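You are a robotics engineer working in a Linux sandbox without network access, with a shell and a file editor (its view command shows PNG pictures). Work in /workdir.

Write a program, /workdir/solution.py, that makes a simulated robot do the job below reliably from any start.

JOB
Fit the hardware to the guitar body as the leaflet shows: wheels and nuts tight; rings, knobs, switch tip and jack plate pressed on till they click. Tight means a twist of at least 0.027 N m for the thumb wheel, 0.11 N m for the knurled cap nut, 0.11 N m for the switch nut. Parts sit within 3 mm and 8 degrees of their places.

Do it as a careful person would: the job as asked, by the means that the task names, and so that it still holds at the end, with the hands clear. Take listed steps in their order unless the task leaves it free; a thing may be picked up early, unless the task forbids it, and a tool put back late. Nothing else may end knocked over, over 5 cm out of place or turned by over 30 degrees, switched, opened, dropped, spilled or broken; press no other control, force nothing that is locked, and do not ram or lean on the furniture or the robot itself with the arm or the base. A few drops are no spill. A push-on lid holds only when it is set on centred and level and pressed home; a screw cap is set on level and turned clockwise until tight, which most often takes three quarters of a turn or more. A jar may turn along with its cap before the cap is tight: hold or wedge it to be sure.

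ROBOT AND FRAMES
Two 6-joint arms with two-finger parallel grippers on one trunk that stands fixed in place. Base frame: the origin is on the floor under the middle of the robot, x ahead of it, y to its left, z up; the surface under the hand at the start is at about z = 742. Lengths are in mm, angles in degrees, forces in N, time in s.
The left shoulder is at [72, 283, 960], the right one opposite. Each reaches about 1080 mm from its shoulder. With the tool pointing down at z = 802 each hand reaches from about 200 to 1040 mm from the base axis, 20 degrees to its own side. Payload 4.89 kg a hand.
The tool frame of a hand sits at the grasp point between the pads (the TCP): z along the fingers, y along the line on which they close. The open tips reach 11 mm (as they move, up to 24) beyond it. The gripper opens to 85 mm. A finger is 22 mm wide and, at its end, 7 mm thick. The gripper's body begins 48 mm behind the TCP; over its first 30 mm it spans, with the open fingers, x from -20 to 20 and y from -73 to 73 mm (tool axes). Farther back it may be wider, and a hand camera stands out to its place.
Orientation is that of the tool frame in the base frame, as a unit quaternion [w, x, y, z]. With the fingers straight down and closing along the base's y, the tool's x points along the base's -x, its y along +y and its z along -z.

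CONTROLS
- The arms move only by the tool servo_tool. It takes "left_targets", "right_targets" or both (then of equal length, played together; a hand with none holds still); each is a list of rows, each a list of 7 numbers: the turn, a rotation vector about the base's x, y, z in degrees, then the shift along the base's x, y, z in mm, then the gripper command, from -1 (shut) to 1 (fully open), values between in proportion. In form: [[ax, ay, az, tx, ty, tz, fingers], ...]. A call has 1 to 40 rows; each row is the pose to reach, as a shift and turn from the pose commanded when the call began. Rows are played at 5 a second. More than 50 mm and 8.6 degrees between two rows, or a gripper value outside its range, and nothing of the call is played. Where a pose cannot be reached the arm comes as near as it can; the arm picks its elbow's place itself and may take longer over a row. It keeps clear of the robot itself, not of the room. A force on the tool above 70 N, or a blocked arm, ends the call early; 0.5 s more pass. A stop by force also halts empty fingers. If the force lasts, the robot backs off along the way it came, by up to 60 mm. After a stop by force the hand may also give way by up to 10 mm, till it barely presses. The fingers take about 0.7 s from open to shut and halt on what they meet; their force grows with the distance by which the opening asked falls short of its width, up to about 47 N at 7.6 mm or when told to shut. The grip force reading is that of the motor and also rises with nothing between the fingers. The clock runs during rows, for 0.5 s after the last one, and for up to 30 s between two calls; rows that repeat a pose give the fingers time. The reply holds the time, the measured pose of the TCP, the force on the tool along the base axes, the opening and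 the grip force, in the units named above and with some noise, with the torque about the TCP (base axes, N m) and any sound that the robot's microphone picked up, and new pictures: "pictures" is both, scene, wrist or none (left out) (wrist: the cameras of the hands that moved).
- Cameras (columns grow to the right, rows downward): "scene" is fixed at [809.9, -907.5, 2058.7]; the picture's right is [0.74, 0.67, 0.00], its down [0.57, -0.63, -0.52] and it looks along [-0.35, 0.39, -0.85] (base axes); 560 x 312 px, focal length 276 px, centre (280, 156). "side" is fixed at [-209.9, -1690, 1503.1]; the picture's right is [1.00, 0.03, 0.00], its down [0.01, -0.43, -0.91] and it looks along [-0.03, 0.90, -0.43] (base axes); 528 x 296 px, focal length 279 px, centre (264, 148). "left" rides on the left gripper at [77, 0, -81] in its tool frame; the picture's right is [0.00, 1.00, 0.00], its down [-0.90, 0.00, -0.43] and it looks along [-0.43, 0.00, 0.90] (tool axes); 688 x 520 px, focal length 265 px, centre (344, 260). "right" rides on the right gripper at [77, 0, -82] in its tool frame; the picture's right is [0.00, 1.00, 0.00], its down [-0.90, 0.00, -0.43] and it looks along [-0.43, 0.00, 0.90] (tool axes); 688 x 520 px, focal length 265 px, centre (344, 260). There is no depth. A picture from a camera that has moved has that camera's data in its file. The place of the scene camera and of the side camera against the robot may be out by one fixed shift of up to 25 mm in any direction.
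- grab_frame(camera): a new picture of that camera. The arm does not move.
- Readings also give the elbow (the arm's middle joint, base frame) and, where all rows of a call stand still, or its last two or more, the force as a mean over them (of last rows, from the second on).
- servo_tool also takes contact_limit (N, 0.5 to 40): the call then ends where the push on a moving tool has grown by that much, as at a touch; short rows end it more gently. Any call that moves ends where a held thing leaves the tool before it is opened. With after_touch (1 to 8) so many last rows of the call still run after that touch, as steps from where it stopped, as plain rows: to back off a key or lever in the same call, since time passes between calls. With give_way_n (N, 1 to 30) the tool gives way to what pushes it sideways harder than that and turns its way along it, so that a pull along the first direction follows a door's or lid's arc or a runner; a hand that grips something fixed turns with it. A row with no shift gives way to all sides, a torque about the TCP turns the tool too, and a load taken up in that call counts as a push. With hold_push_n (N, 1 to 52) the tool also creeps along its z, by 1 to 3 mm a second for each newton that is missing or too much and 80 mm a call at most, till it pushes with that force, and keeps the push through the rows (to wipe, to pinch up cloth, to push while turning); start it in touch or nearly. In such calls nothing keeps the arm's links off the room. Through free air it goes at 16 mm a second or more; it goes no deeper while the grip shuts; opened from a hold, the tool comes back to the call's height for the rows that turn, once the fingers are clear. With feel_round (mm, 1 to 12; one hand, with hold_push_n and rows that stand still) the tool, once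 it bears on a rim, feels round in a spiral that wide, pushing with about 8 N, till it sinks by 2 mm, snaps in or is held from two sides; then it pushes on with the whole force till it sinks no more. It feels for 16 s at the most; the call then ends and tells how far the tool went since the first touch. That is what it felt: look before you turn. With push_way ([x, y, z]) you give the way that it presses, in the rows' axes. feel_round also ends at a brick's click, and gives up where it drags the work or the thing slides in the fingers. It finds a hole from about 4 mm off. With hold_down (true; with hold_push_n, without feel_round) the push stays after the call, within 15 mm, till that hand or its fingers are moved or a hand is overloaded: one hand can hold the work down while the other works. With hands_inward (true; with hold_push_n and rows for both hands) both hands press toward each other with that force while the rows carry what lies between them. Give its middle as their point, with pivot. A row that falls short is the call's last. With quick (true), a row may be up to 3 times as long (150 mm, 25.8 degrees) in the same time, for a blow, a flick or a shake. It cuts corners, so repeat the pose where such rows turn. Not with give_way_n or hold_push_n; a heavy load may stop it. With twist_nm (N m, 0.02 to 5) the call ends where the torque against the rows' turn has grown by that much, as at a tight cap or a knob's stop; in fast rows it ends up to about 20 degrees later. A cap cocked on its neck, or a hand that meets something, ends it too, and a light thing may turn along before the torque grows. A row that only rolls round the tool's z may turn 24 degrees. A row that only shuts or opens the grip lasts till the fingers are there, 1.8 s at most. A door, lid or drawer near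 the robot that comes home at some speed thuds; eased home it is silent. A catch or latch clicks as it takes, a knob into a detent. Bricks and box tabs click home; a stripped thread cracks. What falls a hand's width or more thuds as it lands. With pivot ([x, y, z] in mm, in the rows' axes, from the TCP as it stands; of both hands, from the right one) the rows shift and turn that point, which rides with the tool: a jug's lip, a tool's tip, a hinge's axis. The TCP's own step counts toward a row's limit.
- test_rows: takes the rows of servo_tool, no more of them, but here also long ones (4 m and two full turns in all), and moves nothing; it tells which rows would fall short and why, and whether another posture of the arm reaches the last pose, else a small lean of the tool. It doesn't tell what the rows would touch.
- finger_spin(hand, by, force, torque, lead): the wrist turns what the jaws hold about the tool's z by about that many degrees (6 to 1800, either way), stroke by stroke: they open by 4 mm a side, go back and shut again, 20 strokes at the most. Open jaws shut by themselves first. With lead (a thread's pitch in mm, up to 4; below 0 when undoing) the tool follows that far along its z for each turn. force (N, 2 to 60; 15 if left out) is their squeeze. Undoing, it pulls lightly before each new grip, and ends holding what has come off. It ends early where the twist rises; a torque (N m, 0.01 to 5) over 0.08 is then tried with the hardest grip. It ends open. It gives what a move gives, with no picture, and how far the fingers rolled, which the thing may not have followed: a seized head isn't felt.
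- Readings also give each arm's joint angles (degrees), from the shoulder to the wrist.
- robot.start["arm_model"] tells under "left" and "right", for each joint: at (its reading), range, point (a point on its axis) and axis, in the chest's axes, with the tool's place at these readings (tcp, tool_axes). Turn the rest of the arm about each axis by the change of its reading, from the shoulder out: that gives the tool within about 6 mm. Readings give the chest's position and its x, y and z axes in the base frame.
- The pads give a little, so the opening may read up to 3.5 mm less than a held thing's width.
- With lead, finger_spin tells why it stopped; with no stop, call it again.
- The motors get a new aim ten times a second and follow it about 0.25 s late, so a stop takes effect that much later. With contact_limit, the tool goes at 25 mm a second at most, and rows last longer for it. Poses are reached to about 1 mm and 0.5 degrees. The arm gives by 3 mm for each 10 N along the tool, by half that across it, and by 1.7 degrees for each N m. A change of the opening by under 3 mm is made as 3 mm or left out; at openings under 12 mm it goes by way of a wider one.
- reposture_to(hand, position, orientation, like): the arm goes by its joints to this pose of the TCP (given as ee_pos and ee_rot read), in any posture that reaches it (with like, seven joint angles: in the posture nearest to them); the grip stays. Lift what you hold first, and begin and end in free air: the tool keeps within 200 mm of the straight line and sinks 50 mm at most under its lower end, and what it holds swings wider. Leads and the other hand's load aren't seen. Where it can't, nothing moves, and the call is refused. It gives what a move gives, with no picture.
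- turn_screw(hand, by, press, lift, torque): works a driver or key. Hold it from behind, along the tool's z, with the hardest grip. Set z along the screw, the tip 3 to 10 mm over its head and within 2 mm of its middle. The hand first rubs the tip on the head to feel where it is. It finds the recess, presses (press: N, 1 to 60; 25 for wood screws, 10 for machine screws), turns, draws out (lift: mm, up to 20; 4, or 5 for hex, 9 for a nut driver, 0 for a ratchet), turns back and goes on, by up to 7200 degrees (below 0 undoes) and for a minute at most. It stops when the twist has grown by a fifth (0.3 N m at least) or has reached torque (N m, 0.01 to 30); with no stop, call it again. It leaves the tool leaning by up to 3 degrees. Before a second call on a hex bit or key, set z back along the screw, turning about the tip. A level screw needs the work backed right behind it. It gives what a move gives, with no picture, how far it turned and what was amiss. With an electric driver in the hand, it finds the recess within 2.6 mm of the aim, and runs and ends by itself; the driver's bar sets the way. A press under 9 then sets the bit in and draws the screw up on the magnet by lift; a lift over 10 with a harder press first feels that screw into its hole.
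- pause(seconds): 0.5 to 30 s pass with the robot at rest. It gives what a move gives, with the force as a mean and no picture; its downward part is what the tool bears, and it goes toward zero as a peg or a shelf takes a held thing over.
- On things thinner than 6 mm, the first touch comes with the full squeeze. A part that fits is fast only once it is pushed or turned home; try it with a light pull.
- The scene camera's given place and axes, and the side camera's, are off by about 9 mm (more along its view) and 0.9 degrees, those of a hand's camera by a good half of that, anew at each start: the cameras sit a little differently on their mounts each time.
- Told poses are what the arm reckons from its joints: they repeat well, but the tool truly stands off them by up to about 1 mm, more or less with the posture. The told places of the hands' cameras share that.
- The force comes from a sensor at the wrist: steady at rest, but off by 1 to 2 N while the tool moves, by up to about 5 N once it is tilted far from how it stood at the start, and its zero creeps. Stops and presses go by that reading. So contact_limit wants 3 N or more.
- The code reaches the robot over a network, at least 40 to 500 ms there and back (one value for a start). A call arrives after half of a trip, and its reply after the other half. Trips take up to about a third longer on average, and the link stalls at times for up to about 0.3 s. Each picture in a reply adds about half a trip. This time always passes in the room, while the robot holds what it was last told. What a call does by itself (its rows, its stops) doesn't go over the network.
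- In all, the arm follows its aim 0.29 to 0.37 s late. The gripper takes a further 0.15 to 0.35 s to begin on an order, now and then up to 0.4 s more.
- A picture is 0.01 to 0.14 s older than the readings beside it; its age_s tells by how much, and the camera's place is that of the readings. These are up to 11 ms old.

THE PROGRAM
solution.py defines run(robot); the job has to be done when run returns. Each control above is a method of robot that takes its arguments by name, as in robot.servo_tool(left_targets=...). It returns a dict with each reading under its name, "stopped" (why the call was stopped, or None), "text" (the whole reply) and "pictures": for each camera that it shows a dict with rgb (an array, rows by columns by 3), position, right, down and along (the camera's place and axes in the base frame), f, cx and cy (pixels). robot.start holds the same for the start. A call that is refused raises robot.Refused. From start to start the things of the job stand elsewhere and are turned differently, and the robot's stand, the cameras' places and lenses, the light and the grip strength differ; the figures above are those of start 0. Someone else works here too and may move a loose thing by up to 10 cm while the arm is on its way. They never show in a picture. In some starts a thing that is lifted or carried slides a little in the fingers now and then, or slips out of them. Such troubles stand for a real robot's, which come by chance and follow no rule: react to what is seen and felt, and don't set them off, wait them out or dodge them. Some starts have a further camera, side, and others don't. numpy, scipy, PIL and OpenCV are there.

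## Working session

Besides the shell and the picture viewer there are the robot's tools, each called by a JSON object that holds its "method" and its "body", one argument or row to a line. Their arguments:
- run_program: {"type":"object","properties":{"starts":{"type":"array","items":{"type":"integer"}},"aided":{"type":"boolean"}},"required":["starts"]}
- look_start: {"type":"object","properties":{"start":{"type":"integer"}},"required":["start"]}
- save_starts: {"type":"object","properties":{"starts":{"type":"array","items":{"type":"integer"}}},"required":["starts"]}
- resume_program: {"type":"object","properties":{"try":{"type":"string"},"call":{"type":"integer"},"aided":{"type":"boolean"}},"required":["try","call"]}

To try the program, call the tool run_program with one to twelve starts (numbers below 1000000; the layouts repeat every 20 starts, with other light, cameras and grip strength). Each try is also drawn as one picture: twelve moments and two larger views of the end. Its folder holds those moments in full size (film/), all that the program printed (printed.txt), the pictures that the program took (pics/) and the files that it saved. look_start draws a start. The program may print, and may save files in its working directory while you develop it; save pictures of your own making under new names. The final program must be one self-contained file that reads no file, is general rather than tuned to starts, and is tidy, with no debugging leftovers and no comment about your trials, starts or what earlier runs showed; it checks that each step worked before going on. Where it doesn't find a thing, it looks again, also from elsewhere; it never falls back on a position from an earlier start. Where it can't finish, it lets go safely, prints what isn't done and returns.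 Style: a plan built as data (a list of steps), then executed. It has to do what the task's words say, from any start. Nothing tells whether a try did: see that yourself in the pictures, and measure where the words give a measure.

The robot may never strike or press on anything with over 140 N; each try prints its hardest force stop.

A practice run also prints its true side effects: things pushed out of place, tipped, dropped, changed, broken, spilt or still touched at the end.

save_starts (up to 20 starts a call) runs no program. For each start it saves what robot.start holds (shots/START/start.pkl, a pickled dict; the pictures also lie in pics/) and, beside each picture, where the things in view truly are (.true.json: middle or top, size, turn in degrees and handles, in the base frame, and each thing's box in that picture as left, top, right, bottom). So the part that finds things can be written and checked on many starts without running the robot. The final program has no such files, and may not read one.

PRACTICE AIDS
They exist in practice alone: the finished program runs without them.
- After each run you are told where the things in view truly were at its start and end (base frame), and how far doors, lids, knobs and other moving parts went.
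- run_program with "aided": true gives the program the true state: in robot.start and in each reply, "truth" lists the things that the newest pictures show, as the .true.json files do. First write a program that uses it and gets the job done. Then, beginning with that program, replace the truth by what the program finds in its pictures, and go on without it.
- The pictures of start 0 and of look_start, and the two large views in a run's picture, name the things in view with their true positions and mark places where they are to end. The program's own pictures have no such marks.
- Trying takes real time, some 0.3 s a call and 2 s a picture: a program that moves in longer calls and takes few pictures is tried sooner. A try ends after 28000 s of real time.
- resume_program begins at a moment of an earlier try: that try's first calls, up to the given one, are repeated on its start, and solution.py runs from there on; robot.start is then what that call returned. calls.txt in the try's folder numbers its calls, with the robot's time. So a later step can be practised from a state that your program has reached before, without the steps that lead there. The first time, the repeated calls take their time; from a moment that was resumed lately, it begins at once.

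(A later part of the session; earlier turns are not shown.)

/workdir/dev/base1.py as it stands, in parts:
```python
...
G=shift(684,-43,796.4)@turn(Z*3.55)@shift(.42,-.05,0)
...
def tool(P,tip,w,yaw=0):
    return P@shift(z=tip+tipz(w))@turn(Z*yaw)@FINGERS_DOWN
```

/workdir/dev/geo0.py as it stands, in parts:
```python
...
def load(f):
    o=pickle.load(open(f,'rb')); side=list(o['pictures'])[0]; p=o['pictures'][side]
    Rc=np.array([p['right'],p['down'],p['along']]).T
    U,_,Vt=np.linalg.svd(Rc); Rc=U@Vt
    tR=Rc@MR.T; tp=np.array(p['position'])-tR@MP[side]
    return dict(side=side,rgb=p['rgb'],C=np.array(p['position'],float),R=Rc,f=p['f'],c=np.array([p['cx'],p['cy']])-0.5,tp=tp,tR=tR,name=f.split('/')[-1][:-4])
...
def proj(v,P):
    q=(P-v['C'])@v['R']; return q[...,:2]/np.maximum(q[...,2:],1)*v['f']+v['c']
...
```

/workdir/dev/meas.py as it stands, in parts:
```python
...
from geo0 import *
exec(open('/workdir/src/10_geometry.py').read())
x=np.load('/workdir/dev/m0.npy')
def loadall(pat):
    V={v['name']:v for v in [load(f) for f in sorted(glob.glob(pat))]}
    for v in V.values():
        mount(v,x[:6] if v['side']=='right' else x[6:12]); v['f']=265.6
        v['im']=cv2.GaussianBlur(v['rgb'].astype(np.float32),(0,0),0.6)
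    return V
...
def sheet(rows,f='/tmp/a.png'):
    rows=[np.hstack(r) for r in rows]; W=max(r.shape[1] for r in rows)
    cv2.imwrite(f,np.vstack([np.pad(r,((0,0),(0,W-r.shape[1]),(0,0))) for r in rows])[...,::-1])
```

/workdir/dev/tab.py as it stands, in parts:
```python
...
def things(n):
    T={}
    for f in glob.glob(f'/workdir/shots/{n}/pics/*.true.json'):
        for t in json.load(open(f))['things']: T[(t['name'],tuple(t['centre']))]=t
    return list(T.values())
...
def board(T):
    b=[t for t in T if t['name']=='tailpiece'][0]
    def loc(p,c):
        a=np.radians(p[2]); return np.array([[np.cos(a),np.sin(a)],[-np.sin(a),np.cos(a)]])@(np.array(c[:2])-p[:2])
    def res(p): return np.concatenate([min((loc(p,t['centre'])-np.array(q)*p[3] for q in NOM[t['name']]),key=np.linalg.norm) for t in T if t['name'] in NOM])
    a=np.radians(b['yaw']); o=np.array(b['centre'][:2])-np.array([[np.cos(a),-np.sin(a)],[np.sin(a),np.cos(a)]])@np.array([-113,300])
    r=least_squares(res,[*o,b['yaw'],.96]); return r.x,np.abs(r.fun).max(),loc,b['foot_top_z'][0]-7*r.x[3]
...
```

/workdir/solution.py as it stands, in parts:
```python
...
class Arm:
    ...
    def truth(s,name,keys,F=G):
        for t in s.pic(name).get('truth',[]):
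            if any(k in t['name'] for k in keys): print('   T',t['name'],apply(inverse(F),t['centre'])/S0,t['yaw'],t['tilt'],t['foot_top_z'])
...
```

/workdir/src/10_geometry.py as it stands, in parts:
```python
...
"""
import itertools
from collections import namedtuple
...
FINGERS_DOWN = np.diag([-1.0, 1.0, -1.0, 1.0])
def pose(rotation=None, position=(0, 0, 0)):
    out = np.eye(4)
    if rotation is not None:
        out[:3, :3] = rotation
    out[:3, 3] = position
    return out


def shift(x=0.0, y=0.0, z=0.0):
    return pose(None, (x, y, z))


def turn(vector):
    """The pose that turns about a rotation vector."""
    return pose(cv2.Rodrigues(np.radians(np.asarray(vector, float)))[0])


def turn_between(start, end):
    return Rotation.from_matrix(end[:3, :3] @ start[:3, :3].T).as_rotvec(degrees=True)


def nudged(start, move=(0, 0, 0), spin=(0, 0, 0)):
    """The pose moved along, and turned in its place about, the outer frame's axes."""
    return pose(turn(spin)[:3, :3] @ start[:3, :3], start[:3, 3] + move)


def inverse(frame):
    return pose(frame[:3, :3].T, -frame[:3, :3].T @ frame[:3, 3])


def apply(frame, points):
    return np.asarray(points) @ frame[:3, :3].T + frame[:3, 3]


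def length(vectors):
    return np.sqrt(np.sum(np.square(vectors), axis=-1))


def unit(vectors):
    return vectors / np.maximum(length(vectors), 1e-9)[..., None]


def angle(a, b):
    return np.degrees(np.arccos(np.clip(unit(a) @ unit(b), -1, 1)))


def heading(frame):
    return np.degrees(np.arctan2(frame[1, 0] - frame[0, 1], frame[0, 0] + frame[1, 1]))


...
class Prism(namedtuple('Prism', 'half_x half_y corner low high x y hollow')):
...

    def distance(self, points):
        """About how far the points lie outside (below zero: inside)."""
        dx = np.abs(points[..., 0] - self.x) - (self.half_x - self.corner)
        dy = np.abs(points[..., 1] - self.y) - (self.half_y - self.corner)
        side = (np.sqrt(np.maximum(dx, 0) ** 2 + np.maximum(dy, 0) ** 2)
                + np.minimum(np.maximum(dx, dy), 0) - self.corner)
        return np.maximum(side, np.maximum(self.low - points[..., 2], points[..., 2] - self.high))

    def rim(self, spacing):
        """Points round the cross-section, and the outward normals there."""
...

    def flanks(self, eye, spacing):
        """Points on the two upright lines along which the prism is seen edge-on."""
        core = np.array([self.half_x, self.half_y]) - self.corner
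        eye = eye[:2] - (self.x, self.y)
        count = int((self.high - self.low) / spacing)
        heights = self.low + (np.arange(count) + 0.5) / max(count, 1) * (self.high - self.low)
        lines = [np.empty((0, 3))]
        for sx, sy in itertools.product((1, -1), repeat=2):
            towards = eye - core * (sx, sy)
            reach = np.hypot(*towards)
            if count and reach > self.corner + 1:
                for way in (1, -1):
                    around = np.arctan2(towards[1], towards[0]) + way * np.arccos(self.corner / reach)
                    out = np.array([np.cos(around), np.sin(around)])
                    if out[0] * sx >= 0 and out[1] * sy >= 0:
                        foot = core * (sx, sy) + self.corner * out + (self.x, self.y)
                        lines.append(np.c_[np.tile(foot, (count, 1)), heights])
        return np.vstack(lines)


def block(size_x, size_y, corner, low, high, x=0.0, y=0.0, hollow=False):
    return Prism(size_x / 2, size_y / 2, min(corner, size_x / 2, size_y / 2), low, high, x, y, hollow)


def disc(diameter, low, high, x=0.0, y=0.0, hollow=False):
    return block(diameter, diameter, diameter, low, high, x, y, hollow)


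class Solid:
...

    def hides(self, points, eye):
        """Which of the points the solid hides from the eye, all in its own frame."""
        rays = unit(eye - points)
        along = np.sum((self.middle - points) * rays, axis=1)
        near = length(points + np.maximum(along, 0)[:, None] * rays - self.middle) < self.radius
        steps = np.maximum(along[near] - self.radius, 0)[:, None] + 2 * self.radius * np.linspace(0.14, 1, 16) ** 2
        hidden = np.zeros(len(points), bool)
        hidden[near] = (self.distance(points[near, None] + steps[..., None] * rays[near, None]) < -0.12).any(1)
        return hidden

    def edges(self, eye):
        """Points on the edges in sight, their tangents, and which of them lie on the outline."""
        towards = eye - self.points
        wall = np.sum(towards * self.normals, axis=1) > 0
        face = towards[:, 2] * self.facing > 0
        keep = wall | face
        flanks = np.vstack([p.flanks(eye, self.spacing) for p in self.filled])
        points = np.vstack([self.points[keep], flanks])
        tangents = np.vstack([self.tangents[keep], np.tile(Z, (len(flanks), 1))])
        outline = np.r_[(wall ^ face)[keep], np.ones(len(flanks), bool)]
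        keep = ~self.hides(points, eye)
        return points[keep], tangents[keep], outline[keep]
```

```bash
cd /workdir && python3 - <<'E'
import re
s=open('src/10_geometry.py').read()
a=s.index("    def hides(self"); b=s.index("    def edges(self")
s=s[:a]+'''    def hides(self, points, eye):
        """Which of the points the solid hides from the eye, all in its own frame."""
        rays = eye - points + 1e-6
        hidden = np.zeros(len(points), bool)
        for prism in self.filled:
            crossings = (prism.bounds[:, None] - points) / rays
            enter, leave = np.maximum(crossings.min(0).max(1), 0), crossings.max(0).min(1)
            near = (leave > enter + 1e-3) & ~hidden
            if near.any():
                steps = enter[near, None] + (leave - enter)[near, None] * (0.1, 0.3, 0.5, 0.7, 0.9)
                hidden[near] = (self.distance(points[near, None] + steps[..., None] * rays[near, None]) < -0.12).any(1)
        return hidden

'''+s[b:]
s=s.replace('''    def distance(self, points):
        """About how far''','''    @property
    def bounds(self):
        return np.array([(self.x - self.half_x, self.y - self.half_y, self.low),
                         (self.x + self.half_x, self.y + self.half_y, self.high)])

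    def distance(self, points):
        """About how far''')
open('src/10_geometry.py','w').write(s)
E
cat > dev/h1.py <<'E'
import sys; sys.path.insert(0,'/workdir/dev')
from meas import *
V=loadall('/workdir/runs/006_start0/w*.pkl')
def tip_depth(w): return np.sqrt(57.15**2-(w/2-5.3)**2)-33.05
def pieces(width):
    gap,tip=width/2,tip_depth(width)
    prof=[(11,[(gap,tip),(gap+7,tip),(gap+7,tip-38),(gap,tip-38)]),
      (7.5,[(gap+7,tip-2),(gap+14,tip-10),(gap+18,tip-40),(gap+7,tip-40)]),
      (19.5,[(gap+1,tip-41),(gap+7,tip-38),(gap+15,tip-42),(24,-78),(4,-78)]),
      (14,[(gap+7,tip-42),(gap+30,tip-44),(69-gap/12+4,-88-gap/3),(30,-95)]),
      (20,[(0,-48),(20,-48)])]
    out=[np.array([(x,s*y,z) for x in(-h,h) for y,z in p]) for h,p in prof[:-1] for s in (1,-1)]
    out.append(np.array([(sx*x,sy*y,z) for sx in(1,-1) for sy in (1,-1) for x,y,z in[(20,20,-48),(32,22,-68),(38,36,-88)]]))
    return out
ims=[]
for k in ('w85','w55','w25','w00'):
    v=V[k]; w=int(k[1:]); im=(255*(v['rgb']/255.)**.6).astype(np.uint8)
    for p in pieces(w): cv2.polylines(im,[cv2.convexHull(proj(v,p).astype(np.int32))],True,(255,0,0))
    ims.append(im[260:])
sheet([ims[:2],ims[2:]])
E
python3 dev/h1.py
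```

```text
(no output)
```

View /tmp/a.png

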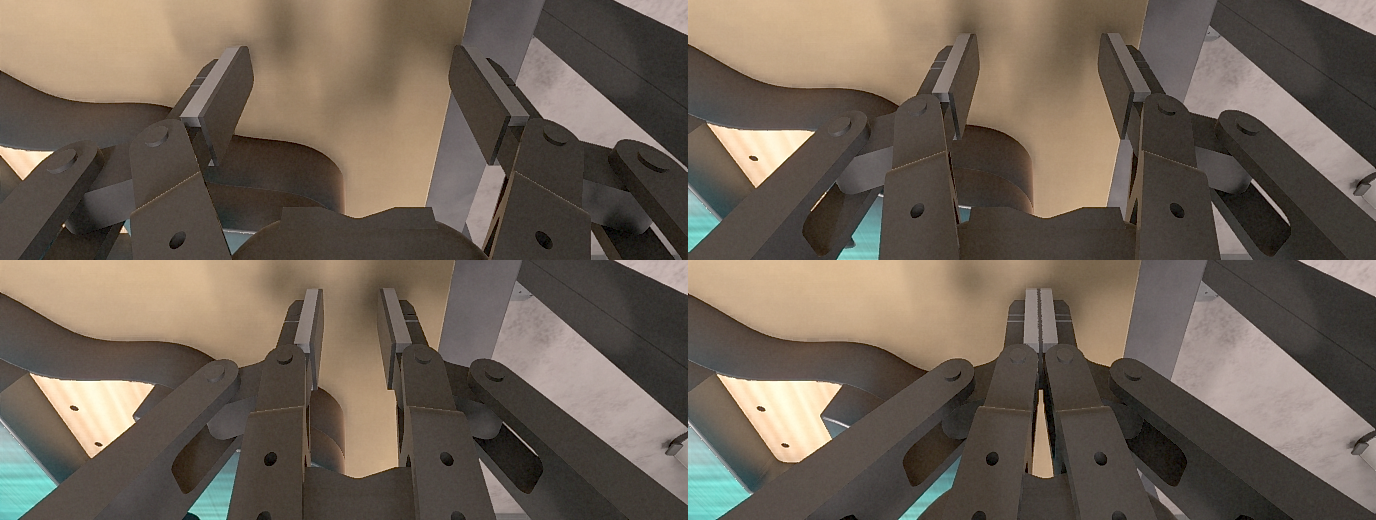

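```bash
cd /workdir && sed -i "s/proj(v,p)/proj(v,p@v['tR'].T+v['tp'])/" dev/h1.py && python3 dev/h1.py
```

```text
(no output)
```

View /tmp/a.png

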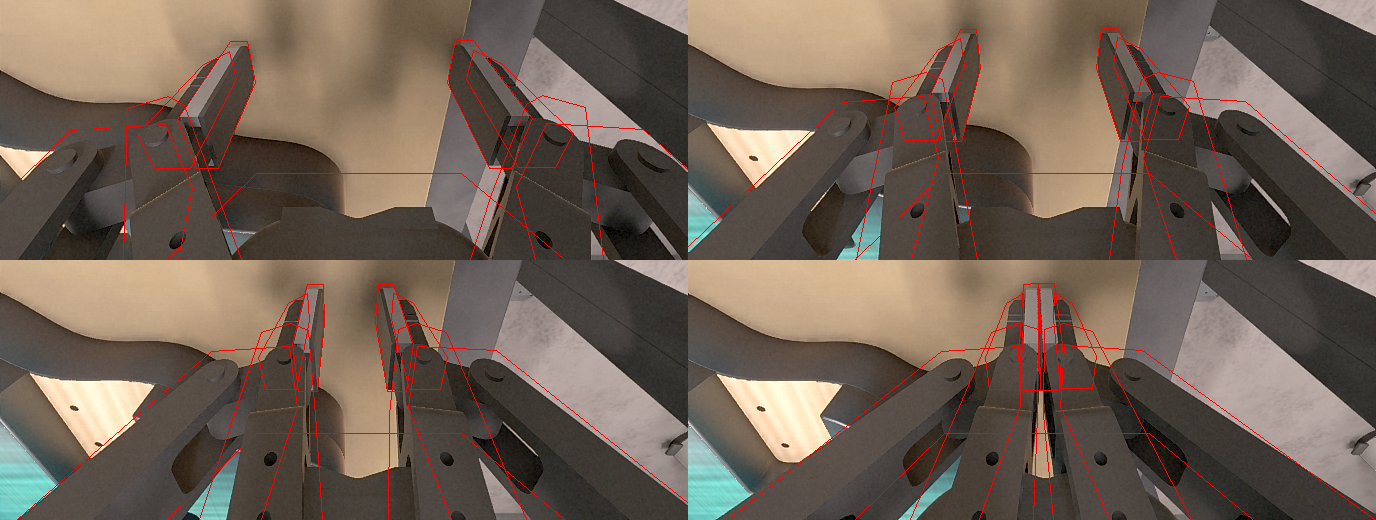

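```bash
cd /workdir
sed -i 's/^import itertools/import functools\nimport itertools/' src/10_geometry.py
cat > src/30_arm.py <<'E'


# ---------------------------------------------------------------- the arms

OPEN, SHUT = 85.0, 0.0


class Trouble(Exception):
    """Something did not go as it should."""


def tip_depth(width):
    """How far the fingertips reach beyond the TCP at this opening."""
    return np.sqrt(57.15 ** 2 - (width / 2 - 5.3) ** 2) - 33.05


def hand_pieces(width):
    """The corners of the convex pieces that make up the gripper, in the tool's frame."""
    gap, tip = width / 2, tip_depth(width)
    finger = [(11, [(gap, tip), (gap + 7, tip), (gap + 7, tip - 38), (gap, tip - 38)]),
              (7.5, [(gap + 7, tip - 3), (gap + 14, tip - 11), (gap + 18, tip - 42), (gap + 7, tip - 42)]),
              (18, [(gap + 1, tip - 45), (gap + 7, tip - 42), (gap + 15, tip - 46), (24, -78), (4, -78)]),
              (14, [(gap + 7, tip - 43), (gap + 30, tip - 45), (73, -88 - gap / 3), (30, -95)])]
    palm = [(20, 20, -52), (32, 22, -70), (38, 36, -88)]
    pieces = [[(x, side * y, z) for x in (-half, half) for y, z in shape] for half, shape in finger for side in (1, -1)]
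    pieces.append([(sx * x, sy * y, z) for sx in (1, -1) for sy in (1, -1) for x, y, z in palm])
    return [np.array(piece, float) for piece in pieces]


@functools.lru_cache(None)
def hand_points(width):
    """Points all over the gripper and its camera, in the tool's frame."""
    camera = np.array(list(itertools.product((50, 102), (-23, 23), (-118, -68))), float)
    points = [np.linspace(a, b, 7) for piece in hand_pieces(width) + [camera]
              for a, b in itertools.combinations(piece, 2)]
    return np.unique(np.vstack(points).round(1), axis=0)


class Arm:
    """One arm: what it last read, what it can reach, and its moves."""

    BALL = 58 * unit(np.array([p for p in itertools.product((-1, 0, 1), repeat=3) if any(p)], float))

    def __init__(self, robot, side):
        self.robot, self.side = robot, side
        model = robot.start['arm_model'][side]
        joints, across = np.array(model['point']), np.array(model['axis'][1])
        self.base = joints[0] + robot.start['chest position']
        self.offset = (joints[6] - joints[0]) @ across
        self.span = length(np.cross(joints[[3, 4]] - joints[[1, 3]], across)).sum()
        self.wrist = length(joints[6] - joints[5])
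        self.hand = length(model['tcp'] - joints[6])
        self.mount = np.eye(4)
        self.read(robot.start)
        self.aim, self.readings = self.tool, 1
        self.fingers = min(self.width, OPEN)

    def read(self, reply):
        w, x, y, z = reply[self.side + '_ee_rot']
        self.tool = pose(Rotation.from_quat([x, y, z, w]).as_matrix(), reply[self.side + '_ee_pos'])
        self.force = np.array(reply[self.side + '_force'])
        self.moment = np.array(reply[self.side + '_moment'])
        self.width = reply[self.side + '_gripper_width']
        self.stopped = reply['stopped']
        self.heard = str(reply.get('heard') or '')
        note('read', self, reply)  # dev

    def posture(self, tool):
        """For a pose of the tool: the wrist's three joints, and the angle of the last."""
        last = tool[:3, 3] - self.hand * tool[:3, 2]
        x, y, _ = last - self.base
        bearing = np.arctan2(y, x) - np.arcsin(self.offset / max(np.hypot(x, y), 200))
        across = np.array([-np.sin(bearing), np.cos(bearing), 0])
        link = unit(np.cross(tool[:3, 2], across))
        middle = last - self.wrist * link
        roll = np.degrees(np.arctan2(link @ tool[:3, 1], -link @ tool[:3, 0]))
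        return np.array([middle - self.offset * across, middle, last]), roll

    def slack(self, tool):
        """About how many mm the pose lies inside the arm's reach."""
        joints, roll = self.posture(tool)
        first = joints[0] - self.base
        return min(self.span - 6 - length(first), length(first[:2]) - 190, 10 * (168 - abs(roll)))

    def body_points(self, tool, width):
        wrist = self.posture(tool)[0][:, None] + self.BALL
        return np.vstack([apply(tool, hand_points(round(width))), *wrist])

    def turning(self, start, end, count):
        """Orientations from start to end, the way round that the last joint allows."""
        axis = np.cross(start[:3, 2], end[:3, 2])
        swing = unit(axis) * angle(start[:3, 2], end[:3, 2])
        twist = heading(inverse(turn(swing) @ start) @ end)
        twist += 360 * round((self.posture(end)[1] - self.posture(start)[1] - twist) / 360)
        count = max(count, int((abs(twist) + length(swing)) / 8) + 1)
        return [turn(swing * t) @ start @ turn(Z * twist * t) for t in np.linspace(0, 1, count + 1)]

    def follow(self, path, stride=40.0, rest=0, **options):
        """Moves through the poses and rests some rows at the last; tells why it stopped early, if it did."""
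        poses = []
        for start, end in zip([self.aim, *path], path):
            move, spin = end[:3, 3] - start[:3, 3], turn_between(start, end)
            count = int(max(length(move) / stride, length(spin) / 8.3)) + 1
            poses += [nudged(start, move * k / count, spin * k / count) for k in range(1, count + 1)]
        poses += poses[-1:] * rest
        while poses:
            rows = []
            for target in poses[:40]:
                spin = turn_between(self.aim, target)
                if length(spin) > 160 or rows and length(spin - rows[-1][:3]) > 8.5:
                    break
                rows.append([*spin, *(target - self.aim)[:3, 3], 2 * self.fingers / OPEN - 1])
            self.read(self.robot.servo_tool(**{self.side + '_targets': np.round(rows, 4).tolist()}, **options))
            self.track(poses[len(rows) - 1], options)
            poses = [] if self.stopped else poses[len(rows):]
        return self.stopped

    def track(self, target, options):
        """Keeps up with the commanded pose, which the rows count from and the readings scatter around."""
        if 'hold_push_n' in options:
            target = nudged(target, Z * (self.tool[2, 3] - 0.3 * self.force[2] - target[2, 3]))
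            self.aim = nudged(target, (self.tool - target)[:3, 3] * (1, 1, 0)) if 'feel_round' in options else target
            self.readings = 1
            return
        move, spin = (self.tool - target)[:3, 3], turn_between(target, self.tool)
        self.readings = 1 if self.stopped or length(move) > 2 or length(spin) > 1.5 else min(self.readings + 1, 8)
        self.aim = nudged(target, move / self.readings, spin / self.readings)

    def move_by(self, move, **options):
        return self.follow([nudged(self.aim, move)], **options)

    def set_fingers(self, width):
        self.fingers = float(np.clip(width, SHUT, OPEN))
        self.follow([self.aim], rest=2)

    def look(self):
        return View(self.robot.grab_frame(camera=self.side)['pictures'][self.side], self)
E
cat > src/40_view.py <<'E'


# ---------------------------------------------------------------- pictures

class View:
    """A picture with the place of its camera."""

    def __init__(self, picture, arm=None):
        axes = np.transpose([picture['right'], picture['down'], picture['along']])
        self.told = pose(Rotation.from_matrix(axes).as_matrix(), picture['position'])
        self.focal, self.centre = picture['f'], np.array([picture['cx'], picture['cy']]) - 0.5
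        self.rgb = np.asarray(picture['rgb'], np.uint8)
        self.arm = arm
        self.hand = [apply(arm.tool, piece) for piece in hand_pieces(arm.width)] if arm else []
        self.remount(arm.mount if arm else np.eye(4))
        note('view', self, picture)  # dev

    def remount(self, mount, margin=3):
        """Corrects the camera's place, and marks which pixels the gripper leaves free."""
        self.camera = self.told @ mount
        self.eye = self.camera[:3, 3]
        free = np.ones(self.rgb.shape[:2], np.uint8)
        for piece in self.hand:
            self.paint(free, piece, 0)
        self.free = cv2.erode(free, np.ones((2 * margin + 1,) * 2, np.uint8))

    def project(self, points):
        local = (points - self.eye) @ self.camera[:3, :3]
        return local[..., :2] * (self.focal / np.maximum(local[..., 2:], 1)) + self.centre

    def paint(self, image, corners, value):
        cv2.fillConvexPoly(image, cv2.convexHull(np.rint(self.project(corners)).astype(np.int32)), value)


def sample(image, pixels, how=cv2.INTER_LINEAR):
    """The image's values at the pixels (column, row), zero outside."""
    flat = np.asarray(pixels, np.float32).reshape(-1, 2)
    padded = np.zeros((len(flat) // 256 + 1, 256, 2), np.float32)
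    padded.reshape(-1, 2)[:len(flat)] = flat
    values = cv2.remap(image, padded, None, how).reshape(-1, *image.shape[2:])
    return values[:len(flat)].reshape(*np.shape(pixels)[:-1], *image.shape[2:])


def grid(xs, ys, z):
    """Points on a level plane; rows run along y and columns along x."""
    return np.stack(np.broadcast_arrays(xs[None], ys[:, None], z), axis=-1)


def spot_body(views, around, reach, cell, yaws, scales):
    """Matches the body's outline to the blue-green in the views: its likeness, pose and seeming scale."""
    points = grid(*(np.arange(-reach, reach, cell) + around[k] for k in (0, 1)), around[2])
    votes, seen = 0, 0
    for view in views:
        red, green, blue = cv2.split(cv2.blur(view.rgb, (3, 3)).astype(np.float32))
        teal = (np.minimum(green, blue) - red) / (np.minimum(green, blue) + red + 15)
        pixels = view.project(points)
        votes += sample(np.clip((teal - 0.1) * 10, -1, 1) * view.free, pixels)
        seen += sample(view.free, pixels)
    votes /= np.maximum(seen, 1)
    half = int(230 / cell)
    found = []
    for yaw, scale in itertools.product(yaws, scales):
        outline, *holes = [np.rint(apply(turn(Z * yaw), loop)[:, :2] * scale / cell + half).astype(np.int32)
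                           for loop in body_loops()]
        shape = cv2.fillPoly(np.zeros((2 * half + 1,) * 2, np.float32), [outline, *holes], 1)
        band = np.ones((2 * round(15 / cell) + 1,) * 2, np.uint8)
        pattern = 2 * shape - cv2.dilate(shape, band) - 0.7 * cv2.erode(shape, band)
        _, likeness, _, (column, row) = cv2.minMaxLoc(cv2.filter2D(votes, -1, pattern / np.abs(pattern).sum()))
        found.append((likeness, shift(*points[row, column]) @ turn(Z * yaw), scale))
    return max(found, key=lambda match: match[0])
E
python3 - <<'E'
pts=[(27.5,-158),(38,-166),(48,-178),(60,-187),(78,-192),(98,-187),(115,-174),(126,-153),(129,-130),(126,-106),(117,-83),(107,-58),(101,-37),(100,-20),(103,0),(112,24),(125,50),(138,78),(145,102),(147,125),(143,153),(133,173),(118,184),(98,188),(78,184),(57,175),(36,169),(12,167),(-12,170),(-35,176),(-58,184),(-84,189.5),(-108,185),(-126,172),(-139,150),(-146,122),(-146.5,95),(-141,68),(-128,42),(-113,21),(-102,2),(-98,-18),(-100,-38),(-107,-60),(-112.5,-83),(-108,-105),(-96,-119),(-78,-125),(-60,-128),(-46,-134),(-35,-143),(-27.5,-148.5)]
import textwrap
t=', '.join(f'({x/.965:.1f},_{y/.965:.1f})' for x,y in pts)
t=textwrap.fill(t,116,initial_indent='    ',subsequent_indent='    ').replace('_',' ')
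open('/workdir/src/20_catalogue.py','w').write('''

# ---------------------------------------------------------------- the things, at scale 1

BODY_OUTLINE = [
'''+t+''']
NECK_POCKET = [(-28.5, -91.5), (28.5, -91.5)]
BODY_THICKNESS = 42
CAVITIES = [block(71.6, 39.6, 3.3, -16, 0, 0, 48), block(71.6, 19.6, 10, -16, 0, 0, -12),
            block(71.6, 19.6, 10, -16, 0, 0, -66), disc(17.8, -16, 0, -86, 157)]


@functools.lru_cache(None)
def body_loops():
    """The edges of the body's top as closed chains of points: the outline, then the cavities."""
    knots = np.r_[0, np.cumsum(length(np.diff(BODY_OUTLINE, axis=0)))]
    curve = CubicSpline(knots, BODY_OUTLINE)(np.arange(0, knots[-1], 3))
    corners = np.array([BODY_OUTLINE[-1], *NECK_POCKET, BODY_OUTLINE[0]])
    pocket = [np.linspace(a, b, 20, endpoint=False) for a, b in zip(corners, corners[1:])]
    loops = [np.vstack([curve, *pocket])] + [cavity.rim(1.5)[0] for cavity in CAVITIES]
    return [np.c_[loop, np.zeros(len(loop))] for loop in loops]
''')
E
cat > dev/lib.py <<'E'
import glob,pickle,sys,time
sys.path.insert(0,'/workdir/dev')
def note(*a,**k): pass
for _f in sorted(glob.glob('/workdir/src/*.py')): exec(compile(open(_f).read(),_f,'exec'))
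np.set_printoptions(precision=2,suppress=True,linewidth=160)
class FakeRobot:
    def __init__(s,start): s.start=start
def sheet(ims,cols,f='/tmp/a.png'):
    rows=[np.hstack(ims[i:i+cols]) for i in range(0,len(ims),cols)]; W=max(r.shape[1] for r in rows)
    cv2.imwrite(f,np.vstack([np.pad(r,((0,0),(0,W-r.shape[1]),(0,0))) for r in rows])[...,::-1])
E
cat > dev/t1.py <<'E'
from lib import *
import tab
for n in list(range(22))+[23,24,40,43,1003,1010]:
    s=pickle.load(open(f'/workdir/shots/{n}/start.pkl','rb')); arms={k:Arm(FakeRobot(s),k) for k in ('left','right')}
    V=[View(p,arms.get(k)) for k,p in s['pictures'].items() if k!='side']
    t=time.time(); l,G,sc=spot_body(V,(400,0,797),1000,7,range(0,360,5),[.96]); p=tab.board(tab.things(n))[0]
    print(n,round(l,2),G[:2,3]-p[:2],round(heading(G)-p[2],1),round(time.time()-t,1),[(round(a.posture(a.tool)[1],1),s[a.side+'_joint angles'][6]) for a in arms.values()] if n in(0,5) else '')
E
cd dev && python3 t1.py
```

```text
0 0.55 [-3.09 -2.37] 1.4 0.2 [(np.float64(5.1), -5.0), (np.float64(5.8), 5.8)]
1 0.41 [-1.96 -7.11] 0.8 0.2 
2 0.29 [-10.16 -13.45] 4.1 0.2 
3 0.56 [ -5.88 -10.88] 1.1 0.3 
4 0.56 [-8.82 -9.22] -1.8 0.3 
5 0.38 [ -7.   -12.09] -2.0 0.2 [(np.float64(-34.8), 34.9), (np.float64(-88.4), -88.4)]
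6 0.49 [-0.02  0.26] -0.8 0.2 
7 0.61 [4.85 0.19] -1.5 0.2 
8 0.47 [-14.3  -4.6] 1.9 0.2 
9 0.56 [ -7.47 -14.59] -0.0 0.3 
10 0.57 [ 7.9  -3.81] -0.4 0.3 
11 0.34 [-3.3  0.4] -2.5 0.3 
12 0.45 [-13.73  -5.14] -2.1 0.2 
13 0.45 [-4.54 -2.61] -2.0 0.2 
14 0.4 [-4.23 -1.55] -0.8 0.2 
15 0.56 [-1.01 -5.1 ] -0.3 0.2 
16 0.5 [-3.94 -9.3 ] -1.2 0.2 
17 0.43 [-6.81 -5.08] 0.6 0.2 
18 0.39 [-18.69  -9.65] 0.2 0.3 
19 0.48 [-8.52  6.24] -0.1 0.2 
20 0.55 [ 3.91 -9.37] -3.6 0.2 
21 0.29 [-1.96 -7.03] 0.8 0.2 
23 0.25 [1.12 3.12] -3.9 0.2 
24 0.47 [-8.82 -2.22] -1.8 0.2 
40 0.5 [3.91 4.63] 1.4 0.2 
43 0.4 [ -5.88 -10.88] -3.9 0.2 
1003 0.34 [-19.88 -17.97] 6.2 0.2 
1010 0.42 [ 0.9  -3.81] -5.4 0.2 
```

```bash
cd /workdir && cat >> src/20_catalogue.py <<'E'


def pins(places, *steps):
    """Stepped pins, each step a (diameter, top), standing at the places."""
    lows = [0] + [top for _, top in steps]
    return [disc(diameter, low, top, x, y) for x, y in places for (diameter, top), low in zip(steps, lows)]


STUDS, POSTS, SWITCH = [(-41, 137), (41, 137)], [(-37, 95), (37, 95)], (-79, -78)
INNER_POTS, OUTER_POTS = [(-88, 98), (-88, 50)], [(-122, 122), (-124, 74)]
BODY_PINS = (pins(STUDS, (13.5, 3.5), (7.4, 18)) + pins(POSTS, (7.3, 2), (3.3, 16.6))
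             + pins(INNER_POTS + OUTER_POTS, (11, 2), (5.7, 14.1))
             + pins([SWITCH], (10.1, 7.9), (5.5, 14), (3.2, 22.2)))

BOARD = block(340, 850, 8, -14, 0)
EASEL = [block(160, 490, 1, -14, 36, 255)] + [block(20, 470, 1, 0, 70 + 34 * k, 185 + 20 * k) for k in range(10)]
NEIGHBOURS = [block(400, 300, 1, -14, 30, -100, 660), block(300, 300, 1, -14, 130, 240, 650)]
E
cat > src/60_bench.py <<'E'


# ---------------------------------------------------------------- the bench

def corners(frame, prism):
    return apply(frame, prism.corners())


class Relief:
    """The heights of all that stands on the bench, on a grid of 1 mm."""

    def __init__(self, bench, without=None):
        self.frame = shift(350, 650) @ inverse(bench.board)
        board, body = (frame @ np.diag([bench.scale] * 3 + [1]) for frame in (bench.board, bench.body))
        heights = np.full((1300, 800), apply(board, Z * BOARD.low)[2], np.float32)
        shapes = [corners(board, prism) for prism in [BOARD] + EASEL + NEIGHBOURS]
        shapes += [corners(body, prism) for prism in BODY_PINS]
        layers = [(shape[:, 2].max(), [cv2.convexHull(self.cells(shape))]) for shape in shapes]
        loops = [self.cells(apply(body, loop)) for loop in body_loops()]
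        layers += [(body[2, 3], loops), (apply(body, Z * CAVITIES[0].low)[2], [loops[0][:-59]])]
        for height, outlines in sorted(layers, key=lambda layer: layer[0]):
            cv2.fillPoly(heights, outlines, height)
        self.widened = {0: heights}

    def cells(self, points):
        return np.rint(apply(self.frame, points)[..., :2]).astype(np.int32)

    def height(self, points, margin=0):
        """The greatest height within the margin round each point."""
        if margin not in self.widened:
            around = cv2.getStructuringElement(cv2.MORPH_ELLIPSE if margin < 8 else cv2.MORPH_RECT, (2 * margin + 1,) * 2)
            self.widened[margin] = cv2.dilate(self.widened[0], around)
        cells = np.clip(self.cells(points), 0, (799, 1299))
        return self.widened[margin][cells[..., 1], cells[..., 0]]

    def clearance(self, points, margin):
        return np.min(points[..., 2] - self.height(points, margin), axis=-1)


class Bench:
    def __init__(self, robot):
        self.robot = robot
        self.arms = [Arm(robot, side) for side in ('right', 'left')]
        self.scale, self.body, self.board = 1.0, None, None

    def route(self, arm, goal, margin):
        """Poses that lead the hand to the goal, over or round whatever stands on the way."""
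        relief = Relief(self)
        start, end = arm.aim[:3, 3], goal[:3, 3]
        best = (np.inf, None)
        for bulge in (0, 60, -60, 130, -130, 220, -220):
            distance = np.hypot(length(end - start), 2.2 * bulge)
            if distance > best[0]:
                break
            turns = arm.turning(arm.aim, goal, int(distance / (1.5 * margin + 10)) + 2)
            share = np.linspace(0, 1, len(turns))[:, None]
            line = start + share * (end - start) + bulge * np.sin(np.pi * share) * unit(np.cross(Z, end - start))
            path = [pose(frame[:3, :3], point) for frame, point in zip(turns, line)]
            rise = [margin - relief.clearance(arm.body_points(tool, arm.width), margin) for tool in path]
            apart = np.abs(np.subtract.outer(*[np.arange(len(path))] * 2))
            rise = np.max(np.maximum(rise - 25 * np.maximum(apart - 1, 0), 0), axis=1)
            path = [nudged(tool, Z * up) for tool, up in zip(path, rise)]
            cost = length(np.diff([start, *(tool[:3, 3] for tool in path), end], axis=0)).sum()
            if cost < best[0] and min(map(arm.slack, path)) > min(arm.slack(arm.aim), 0) - 5:
                best = cost, path[:1] * (2 if rise[0] else 0) + path[1:] + (path[-1:] + [goal]) * bool(rise[-1])
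        if best[1] is None:
            raise Trouble(f'the {arm.side} hand has no way there')
        return best[1]

    def travel(self, arm, goal, margin=20):
        for other in self.arms:
            if other is not arm:
                self.park(other)
        if arm.follow(self.route(arm, goal, margin), rest=2):
            raise Trouble(f'the {arm.side} hand was stopped on its way: {arm.stopped}')

    def park(self, arm):
        """Takes the hand out of the way, above the bench's front corner on its side."""
        goal = pose(FINGERS_DOWN[:3, :3], apply(self.board, (-200, 520 if arm.side == 'left' else -520, 300)))
        if length((goal - arm.aim)[:3, 3]) > 40:
            arm.follow(self.route(arm, goal, 20))

    def vantage(self, arm, point, height, roll, tilt=(0, 0, 0), leeway=150):
        """A free pose of the hand about that high over the point, or None."""
        relief = Relief(self)
        offsets = grid(*[np.arange(-leeway, leeway + 1, 25)] * 2, 0).reshape(-1, 3)
        for offset in sorted(offsets[length(offsets) <= leeway], key=length):
            tool = shift(*(point + offset + Z * height)) @ FINGERS_DOWN
            tool = tool @ turn(Z * (roll - arm.posture(tool)[1])) @ shift(z=height) @ turn(tilt) @ shift(z=-height)
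            if arm.slack(tool) > 10 and relief.clearance(arm.body_points(tool, arm.width), 20) > 20:
                return tool
        return None
E
python3 - <<'E'
s=open('/workdir/src/10_geometry.py').read()
s=s.replace('''    def flanks(self''','''    @functools.lru_cache(None)
    def corners(self):
        """A few points whose hull is about the prism."""
        around = np.radians([90 * quarter + step for quarter in range(4) for step in (0.01, 30, 60, 89.99)])
        out = np.c_[np.cos(around), np.sin(around)]
        ring = np.sign(out) * (self.half_x - self.corner, self.half_y - self.corner) + self.corner * out
        return np.array([(x + self.x, y + self.y, z) for x, y in ring for z in (self.low, self.high)])

    def flanks(self''')
open('/workdir/src/10_geometry.py','w').write(s)
E
cat > dev/hook.py <<'E'


import pickle as _pickle, time as _time
np.set_printoptions(precision=2, suppress=True, linewidth=200)
_LOG = open('log.txt', 'w'); _S = dict(views=0, calls=0, t=0.0, tag='', truth=[])
def note(kind, *a):
    if kind == 'read':
        arm, r = a; _S['t'] = r['time_s']
        extra = [l for l in r['text'].split('\n') if not l.startswith(('left_', 'right_', 'chest', 'time_s', 'left joints', 'right joints', 'truth'))]
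        print(f"  . {r['time_s']:.1f} {arm.side[0]}", arm.tool[:3, 3], turn_between(FINGERS_DOWN, arm.tool).round(1), 'F', arm.force, 'M', arm.moment, 'w', arm.width, r[arm.side + '_grip_force'], ' '.join(extra)[:300], file=_LOG, flush=True)
    elif kind == 'view':
        v, p = a; v.name = f"v{_S['views']:03d}"; _S['views'] += 1
        d = {k: x for k, x in p.items() if k != 'rgb'}; d['png'] = cv2.imencode('.png', v.rgb, [cv2.IMWRITE_PNG_COMPRESSION, 1])[1]
        _pickle.dump(dict(picture=d, tag=_S['tag'], truth=_S['truth'], arm=v.arm and dict(side=v.arm.side, tool=v.arm.tool, width=v.arm.width, mount=v.arm.mount)), open(v.name + '.pkl', 'wb'))
        print('  .', v.name, 'call', _S['calls'], file=_LOG, flush=True)
    else:
        print(f"{_S['t']:.0f}s cpu{_time.process_time():.0f}", kind, *[round(float(x), 3) if isinstance(x, (float, np.floating)) else x for x in a], file=_LOG, flush=True)
class _Robot:
    def __init__(s, r): s._r = r
    def __getattr__(s, k):
        f = getattr(s._r, k)
        if k in ('start', 'Refused'): return f
        def g(**kw):
            _S['calls'] += 1
            o = f(**kw)
            if k == 'grab_frame': _S['truth'] = o.get('truth') or []
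            return o
        return g
_run = run
def run(robot):
    _pickle.dump({k: v for k, v in robot.start.items() if k != 'pictures'}, open('start.pkl', 'wb'))
    _run(_Robot(robot))
    import resource; note('end', 'rss', resource.getrusage(0).ru_maxrss // 1000, 'views', _S['views'], 'calls', _S['calls'])
E
cat > dev/c1.py <<'E'

def run(robot):
    b=Bench(robot); arms={a.side:a for a in b.arms}; truth={}
    _S['tag']='start'
    V=[View(p,arms.get(k)) for k,p in robot.start['pictures'].items() if k!='side']
    l,b.body,_=spot_body(V,(400,0,797),1000,7,range(0,360,5),[.96]); b.scale=.96; b.board=b.body@shift(z=-41)
    def shot(arm,tag,*a,**k):
        T=b.vantage(arm,*a,**k)
        if T is None: note('none',tag); return None
        _S['tag']=tag; b.travel(arm,T); v=arm.look()
        for t in _S['truth']: truth[t['name']]=t
        return v
    ok=[]
    for arm in b.arms:
        v=shot(arm,'over',apply(b.body,(30,0,0)),190,0)
        if v is None: continue
        ok.append(arm); v.remount(arm.mount,30)
        l,G,s=spot_body([v],b.body[:3,3],260,3,heading(b.body)+np.arange(-9,10,1.5),np.arange(.86,1.1,.03)); note('spot',l,G[:3,3],heading(G),s)
        if len(ok)==1: b.body=G; b.board=G@shift(z=-41)
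        c=apply(b.body,(-30,40,0))
        for roll,h,tilt in [(-135,90,(0,0,0)),(-45,70,(0,0,0)),(0,90,(28,0,0)),(0,90,(-28,0,0)),(45,90,(0,0,0)),(135,70,(0,0,0))]:
            shot(arm,'cal',c,h,roll,tilt)
        T=b.vantage(arm,apply(b.body,(-65,5,0)),75,0,leeway=0)
        if T is not None:
            b.travel(arm,T); arm.set_fingers(0); _S['tag']='low'; arm.look()
            arm.move_by(-Z*75,contact_limit=4); arm.follow([arm.aim],rest=8,hold_push_n=5)
            note('touch',arm.side,arm.tool[:3,3]-Z*tip_depth(0)); arm.move_by(Z*50); arm.set_fingers(85)
        sides=[1] if arm.side=='left' else [-1] if b.vantage(arms['left'],apply(b.body,(30,0,0)),190,0) is not None else [-1,1]
        for sg in sides:
            for x,y,roll in [(-110,270,0),(-110,410,0),(60,340,0),(210,410,0),(210,310,-60*sg)]:
                shot(arm,'survey',apply(b.board,(x,y*sg,0)),140,roll)
            for x,y in ([(-90,300),(70,360)] if sg>0 else [(-90,-280),(-60,-365)]):
                for roll in (-50,50): shot(arm,'rack',apply(b.board,(x,y,0)),70,roll)
            for name,t in list(truth.items()):
                if (name.endswith('pickup') and sg>0) or ('jack' in name and sg<0):
                    note('thing',t)
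                    for roll in (-110,0,110): shot(arm,'close '+name,np.array(t['centre']),65,roll)
        b.park(arm)
E
cat src/*.py dev/c1.py dev/hook.py > solution.py
```

```text
(no output)
```

{"method": "run_program", "body": {
  "starts": [3,5],
  "aided": true
}}

```text
start 3: the program ran to its end; ended at 215 s after 106 calls; force stops 0; side effects: none; picture: runs/011_start3/film.png
truly, at the start (base frame, mm): white pickup middle [992.0, 244.0, 748.0], turned -90.0 degrees; black pickup middle [583.0, 227.0, 744.0], turned -134.0 degrees; wide silver pickup middle [824.0, 217.0, 761.0], turned -151.0 degrees; guitar bridge middle [712.0, 266.0, 760.0], turned 4.0 degrees; tailpiece middle [664.0, 263.0, 761.0], turned 4.0 degrees; switch washer middle [700.0, -375.0, 756.0], turned -86.0 degrees; narrow pickup ring middle [894.0, 337.0, 757.0], turned 4.0 degrees; narrow pickup ring middle [838.0, 333.0, 757.0], turned 4.0 degrees; wide pickup ring middle [775.0, 329.0, 757.0], turned 4.0 degrees; thumb wheel middle [692.0, -255.0, 757.0], turned -86.0 degrees; knurled cap nut middle [752.0, -251.0, 762.0], turned -86.0 degrees; thumb wheel middle [696.0, -315.0, 757.0], turned -86.0 degrees; knurled cap nut middle [756.0, -311.0, 762.0], turned -86.0 degrees; black knob middle [812.0, -247.0, 762.0], turned -86.0 degrees; black knob middle [816.0, -307.0, 762.0], turned -86.0 degrees; cream knob middle [872.0, -243.0, 762.0], turned -86.0 degrees
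truly, at the end (base frame, mm): white pickup middle [992.0, 244.0, 748.0], turned -90.0 degrees; black pickup middle [583.0, 227.0, 744.0], turned -134.0 degrees; wide silver pickup middle [824.0, 217.0, 761.0], turned -151.0 degrees; guitar bridge middle [712.0, 266.0, 760.0], turned 4.0 degrees; tailpiece middle [664.0, 263.0, 761.0], turned 4.0 degrees; switch washer middle [700.0, -375.0, 756.0], turned -86.0 degrees; narrow pickup ring middle [894.0, 337.0, 757.0], turned 4.0 degrees; narrow pickup ring middle [838.0, 333.0, 757.0], turned 4.0 degrees; wide pickup ring middle [775.0, 329.0, 757.0], turned 4.0 degrees; thumb wheel middle [692.0, -255.0, 757.0], turned -86.0 degrees; knurled cap nut middle [752.0, -251.0, 762.0], turned -86.0 degrees; thumb wheel middle [696.0, -315.0, 757.0], turned -86.0 degrees; knurled cap nut middle [756.0, -311.0, 762.0], turned -86.0 degrees; black knob middle [812.0, -247.0, 762.0], turned -86.0 degrees; black knob middle [816.0, -307.0, 762.0], turned -86.0 degrees; cream knob middle [872.0, -243.0, 762.0], turned -86.0 degrees

start 5: the program ran to its end; ended at 159 s after 90 calls; force stops 0; side effects: none; picture: runs/011_start5/film.png
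truly, at the start (base frame, mm): white pickup middle [771.0, -426.0, 762.0], turned -156.0 degrees; black pickup middle [654.0, -345.0, 767.0], turned 102.0 degrees; wide silver pickup middle [543.0, -138.0, 760.0], turned -30.0 degrees; guitar bridge middle [608.0, -246.0, 766.0], turned -38.0 degrees; tailpiece middle [570.0, -216.0, 767.0], turned -38.0 degrees; switch washer middle [167.0, -720.0, 762.0], turned -128.0 degrees; narrow pickup ring middle [793.0, -315.0, 763.0], turned -38.0 degrees; narrow pickup ring middle [748.0, -281.0, 763.0], turned -38.0 degrees; wide pickup ring middle [698.0, -241.0, 763.0], turned -38.0 degrees; thumb wheel middle [242.0, -624.0, 763.0], turned -128.0 degrees; knurled cap nut middle [290.0, -662.0, 768.0], turned -128.0 degrees; thumb wheel middle [204.0, -672.0, 763.0], turned -128.0 degrees; knurled cap nut middle [252.0, -709.0, 768.0], turned -128.0 degrees; black knob middle [338.0, -699.0, 768.0], turned -128.0 degrees; black knob middle [300.0, -747.0, 768.0], turned -128.0 degrees; cream knob middle [385.0, -736.0, 768.0], turned -128.0 degrees
truly, at the end (base frame, mm): white pickup middle [771.0, -426.0, 762.0], turned -156.0 degrees; black pickup middle [654.0, -345.0, 767.0], turned 102.0 degrees; wide silver pickup middle [543.0, -138.0, 760.0], turned -30.0 degrees; guitar bridge middle [608.0, -246.0, 766.0], turned -38.0 degrees; tailpiece middle [570.0, -216.0, 767.0], turned -38.0 degrees; switch washer middle [167.0, -720.0, 762.0], turned -128.0 degrees; narrow pickup ring middle [793.0, -315.0, 763.0], turned -38.0 degrees; narrow pickup ring middle [748.0, -281.0, 763.0], turned -38.0 degrees; wide pickup ring middle [698.0, -241.0, 763.0], turned -38.0 degrees; knurled cap nut middle [290.0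, -662.0, 768.0], turned -128.0 degrees; thumb wheel middle [204.0, -672.0, 763.0], turned -128.0 degrees; knurled cap nut middle [252.0, -709.0, 768.0], turned -128.0 degrees; black knob middle [338.0, -699.0, 768.0], turned -128.0 degrees; black knob middle [300.0, -747.0, 768.0], turned -128.0 degrees; cream knob middle [385.0, -736.0, 768.0], turned -128.0 degrees; cream knob middle [348.0, -784.0, 768.0], turned -128.0 degrees
```

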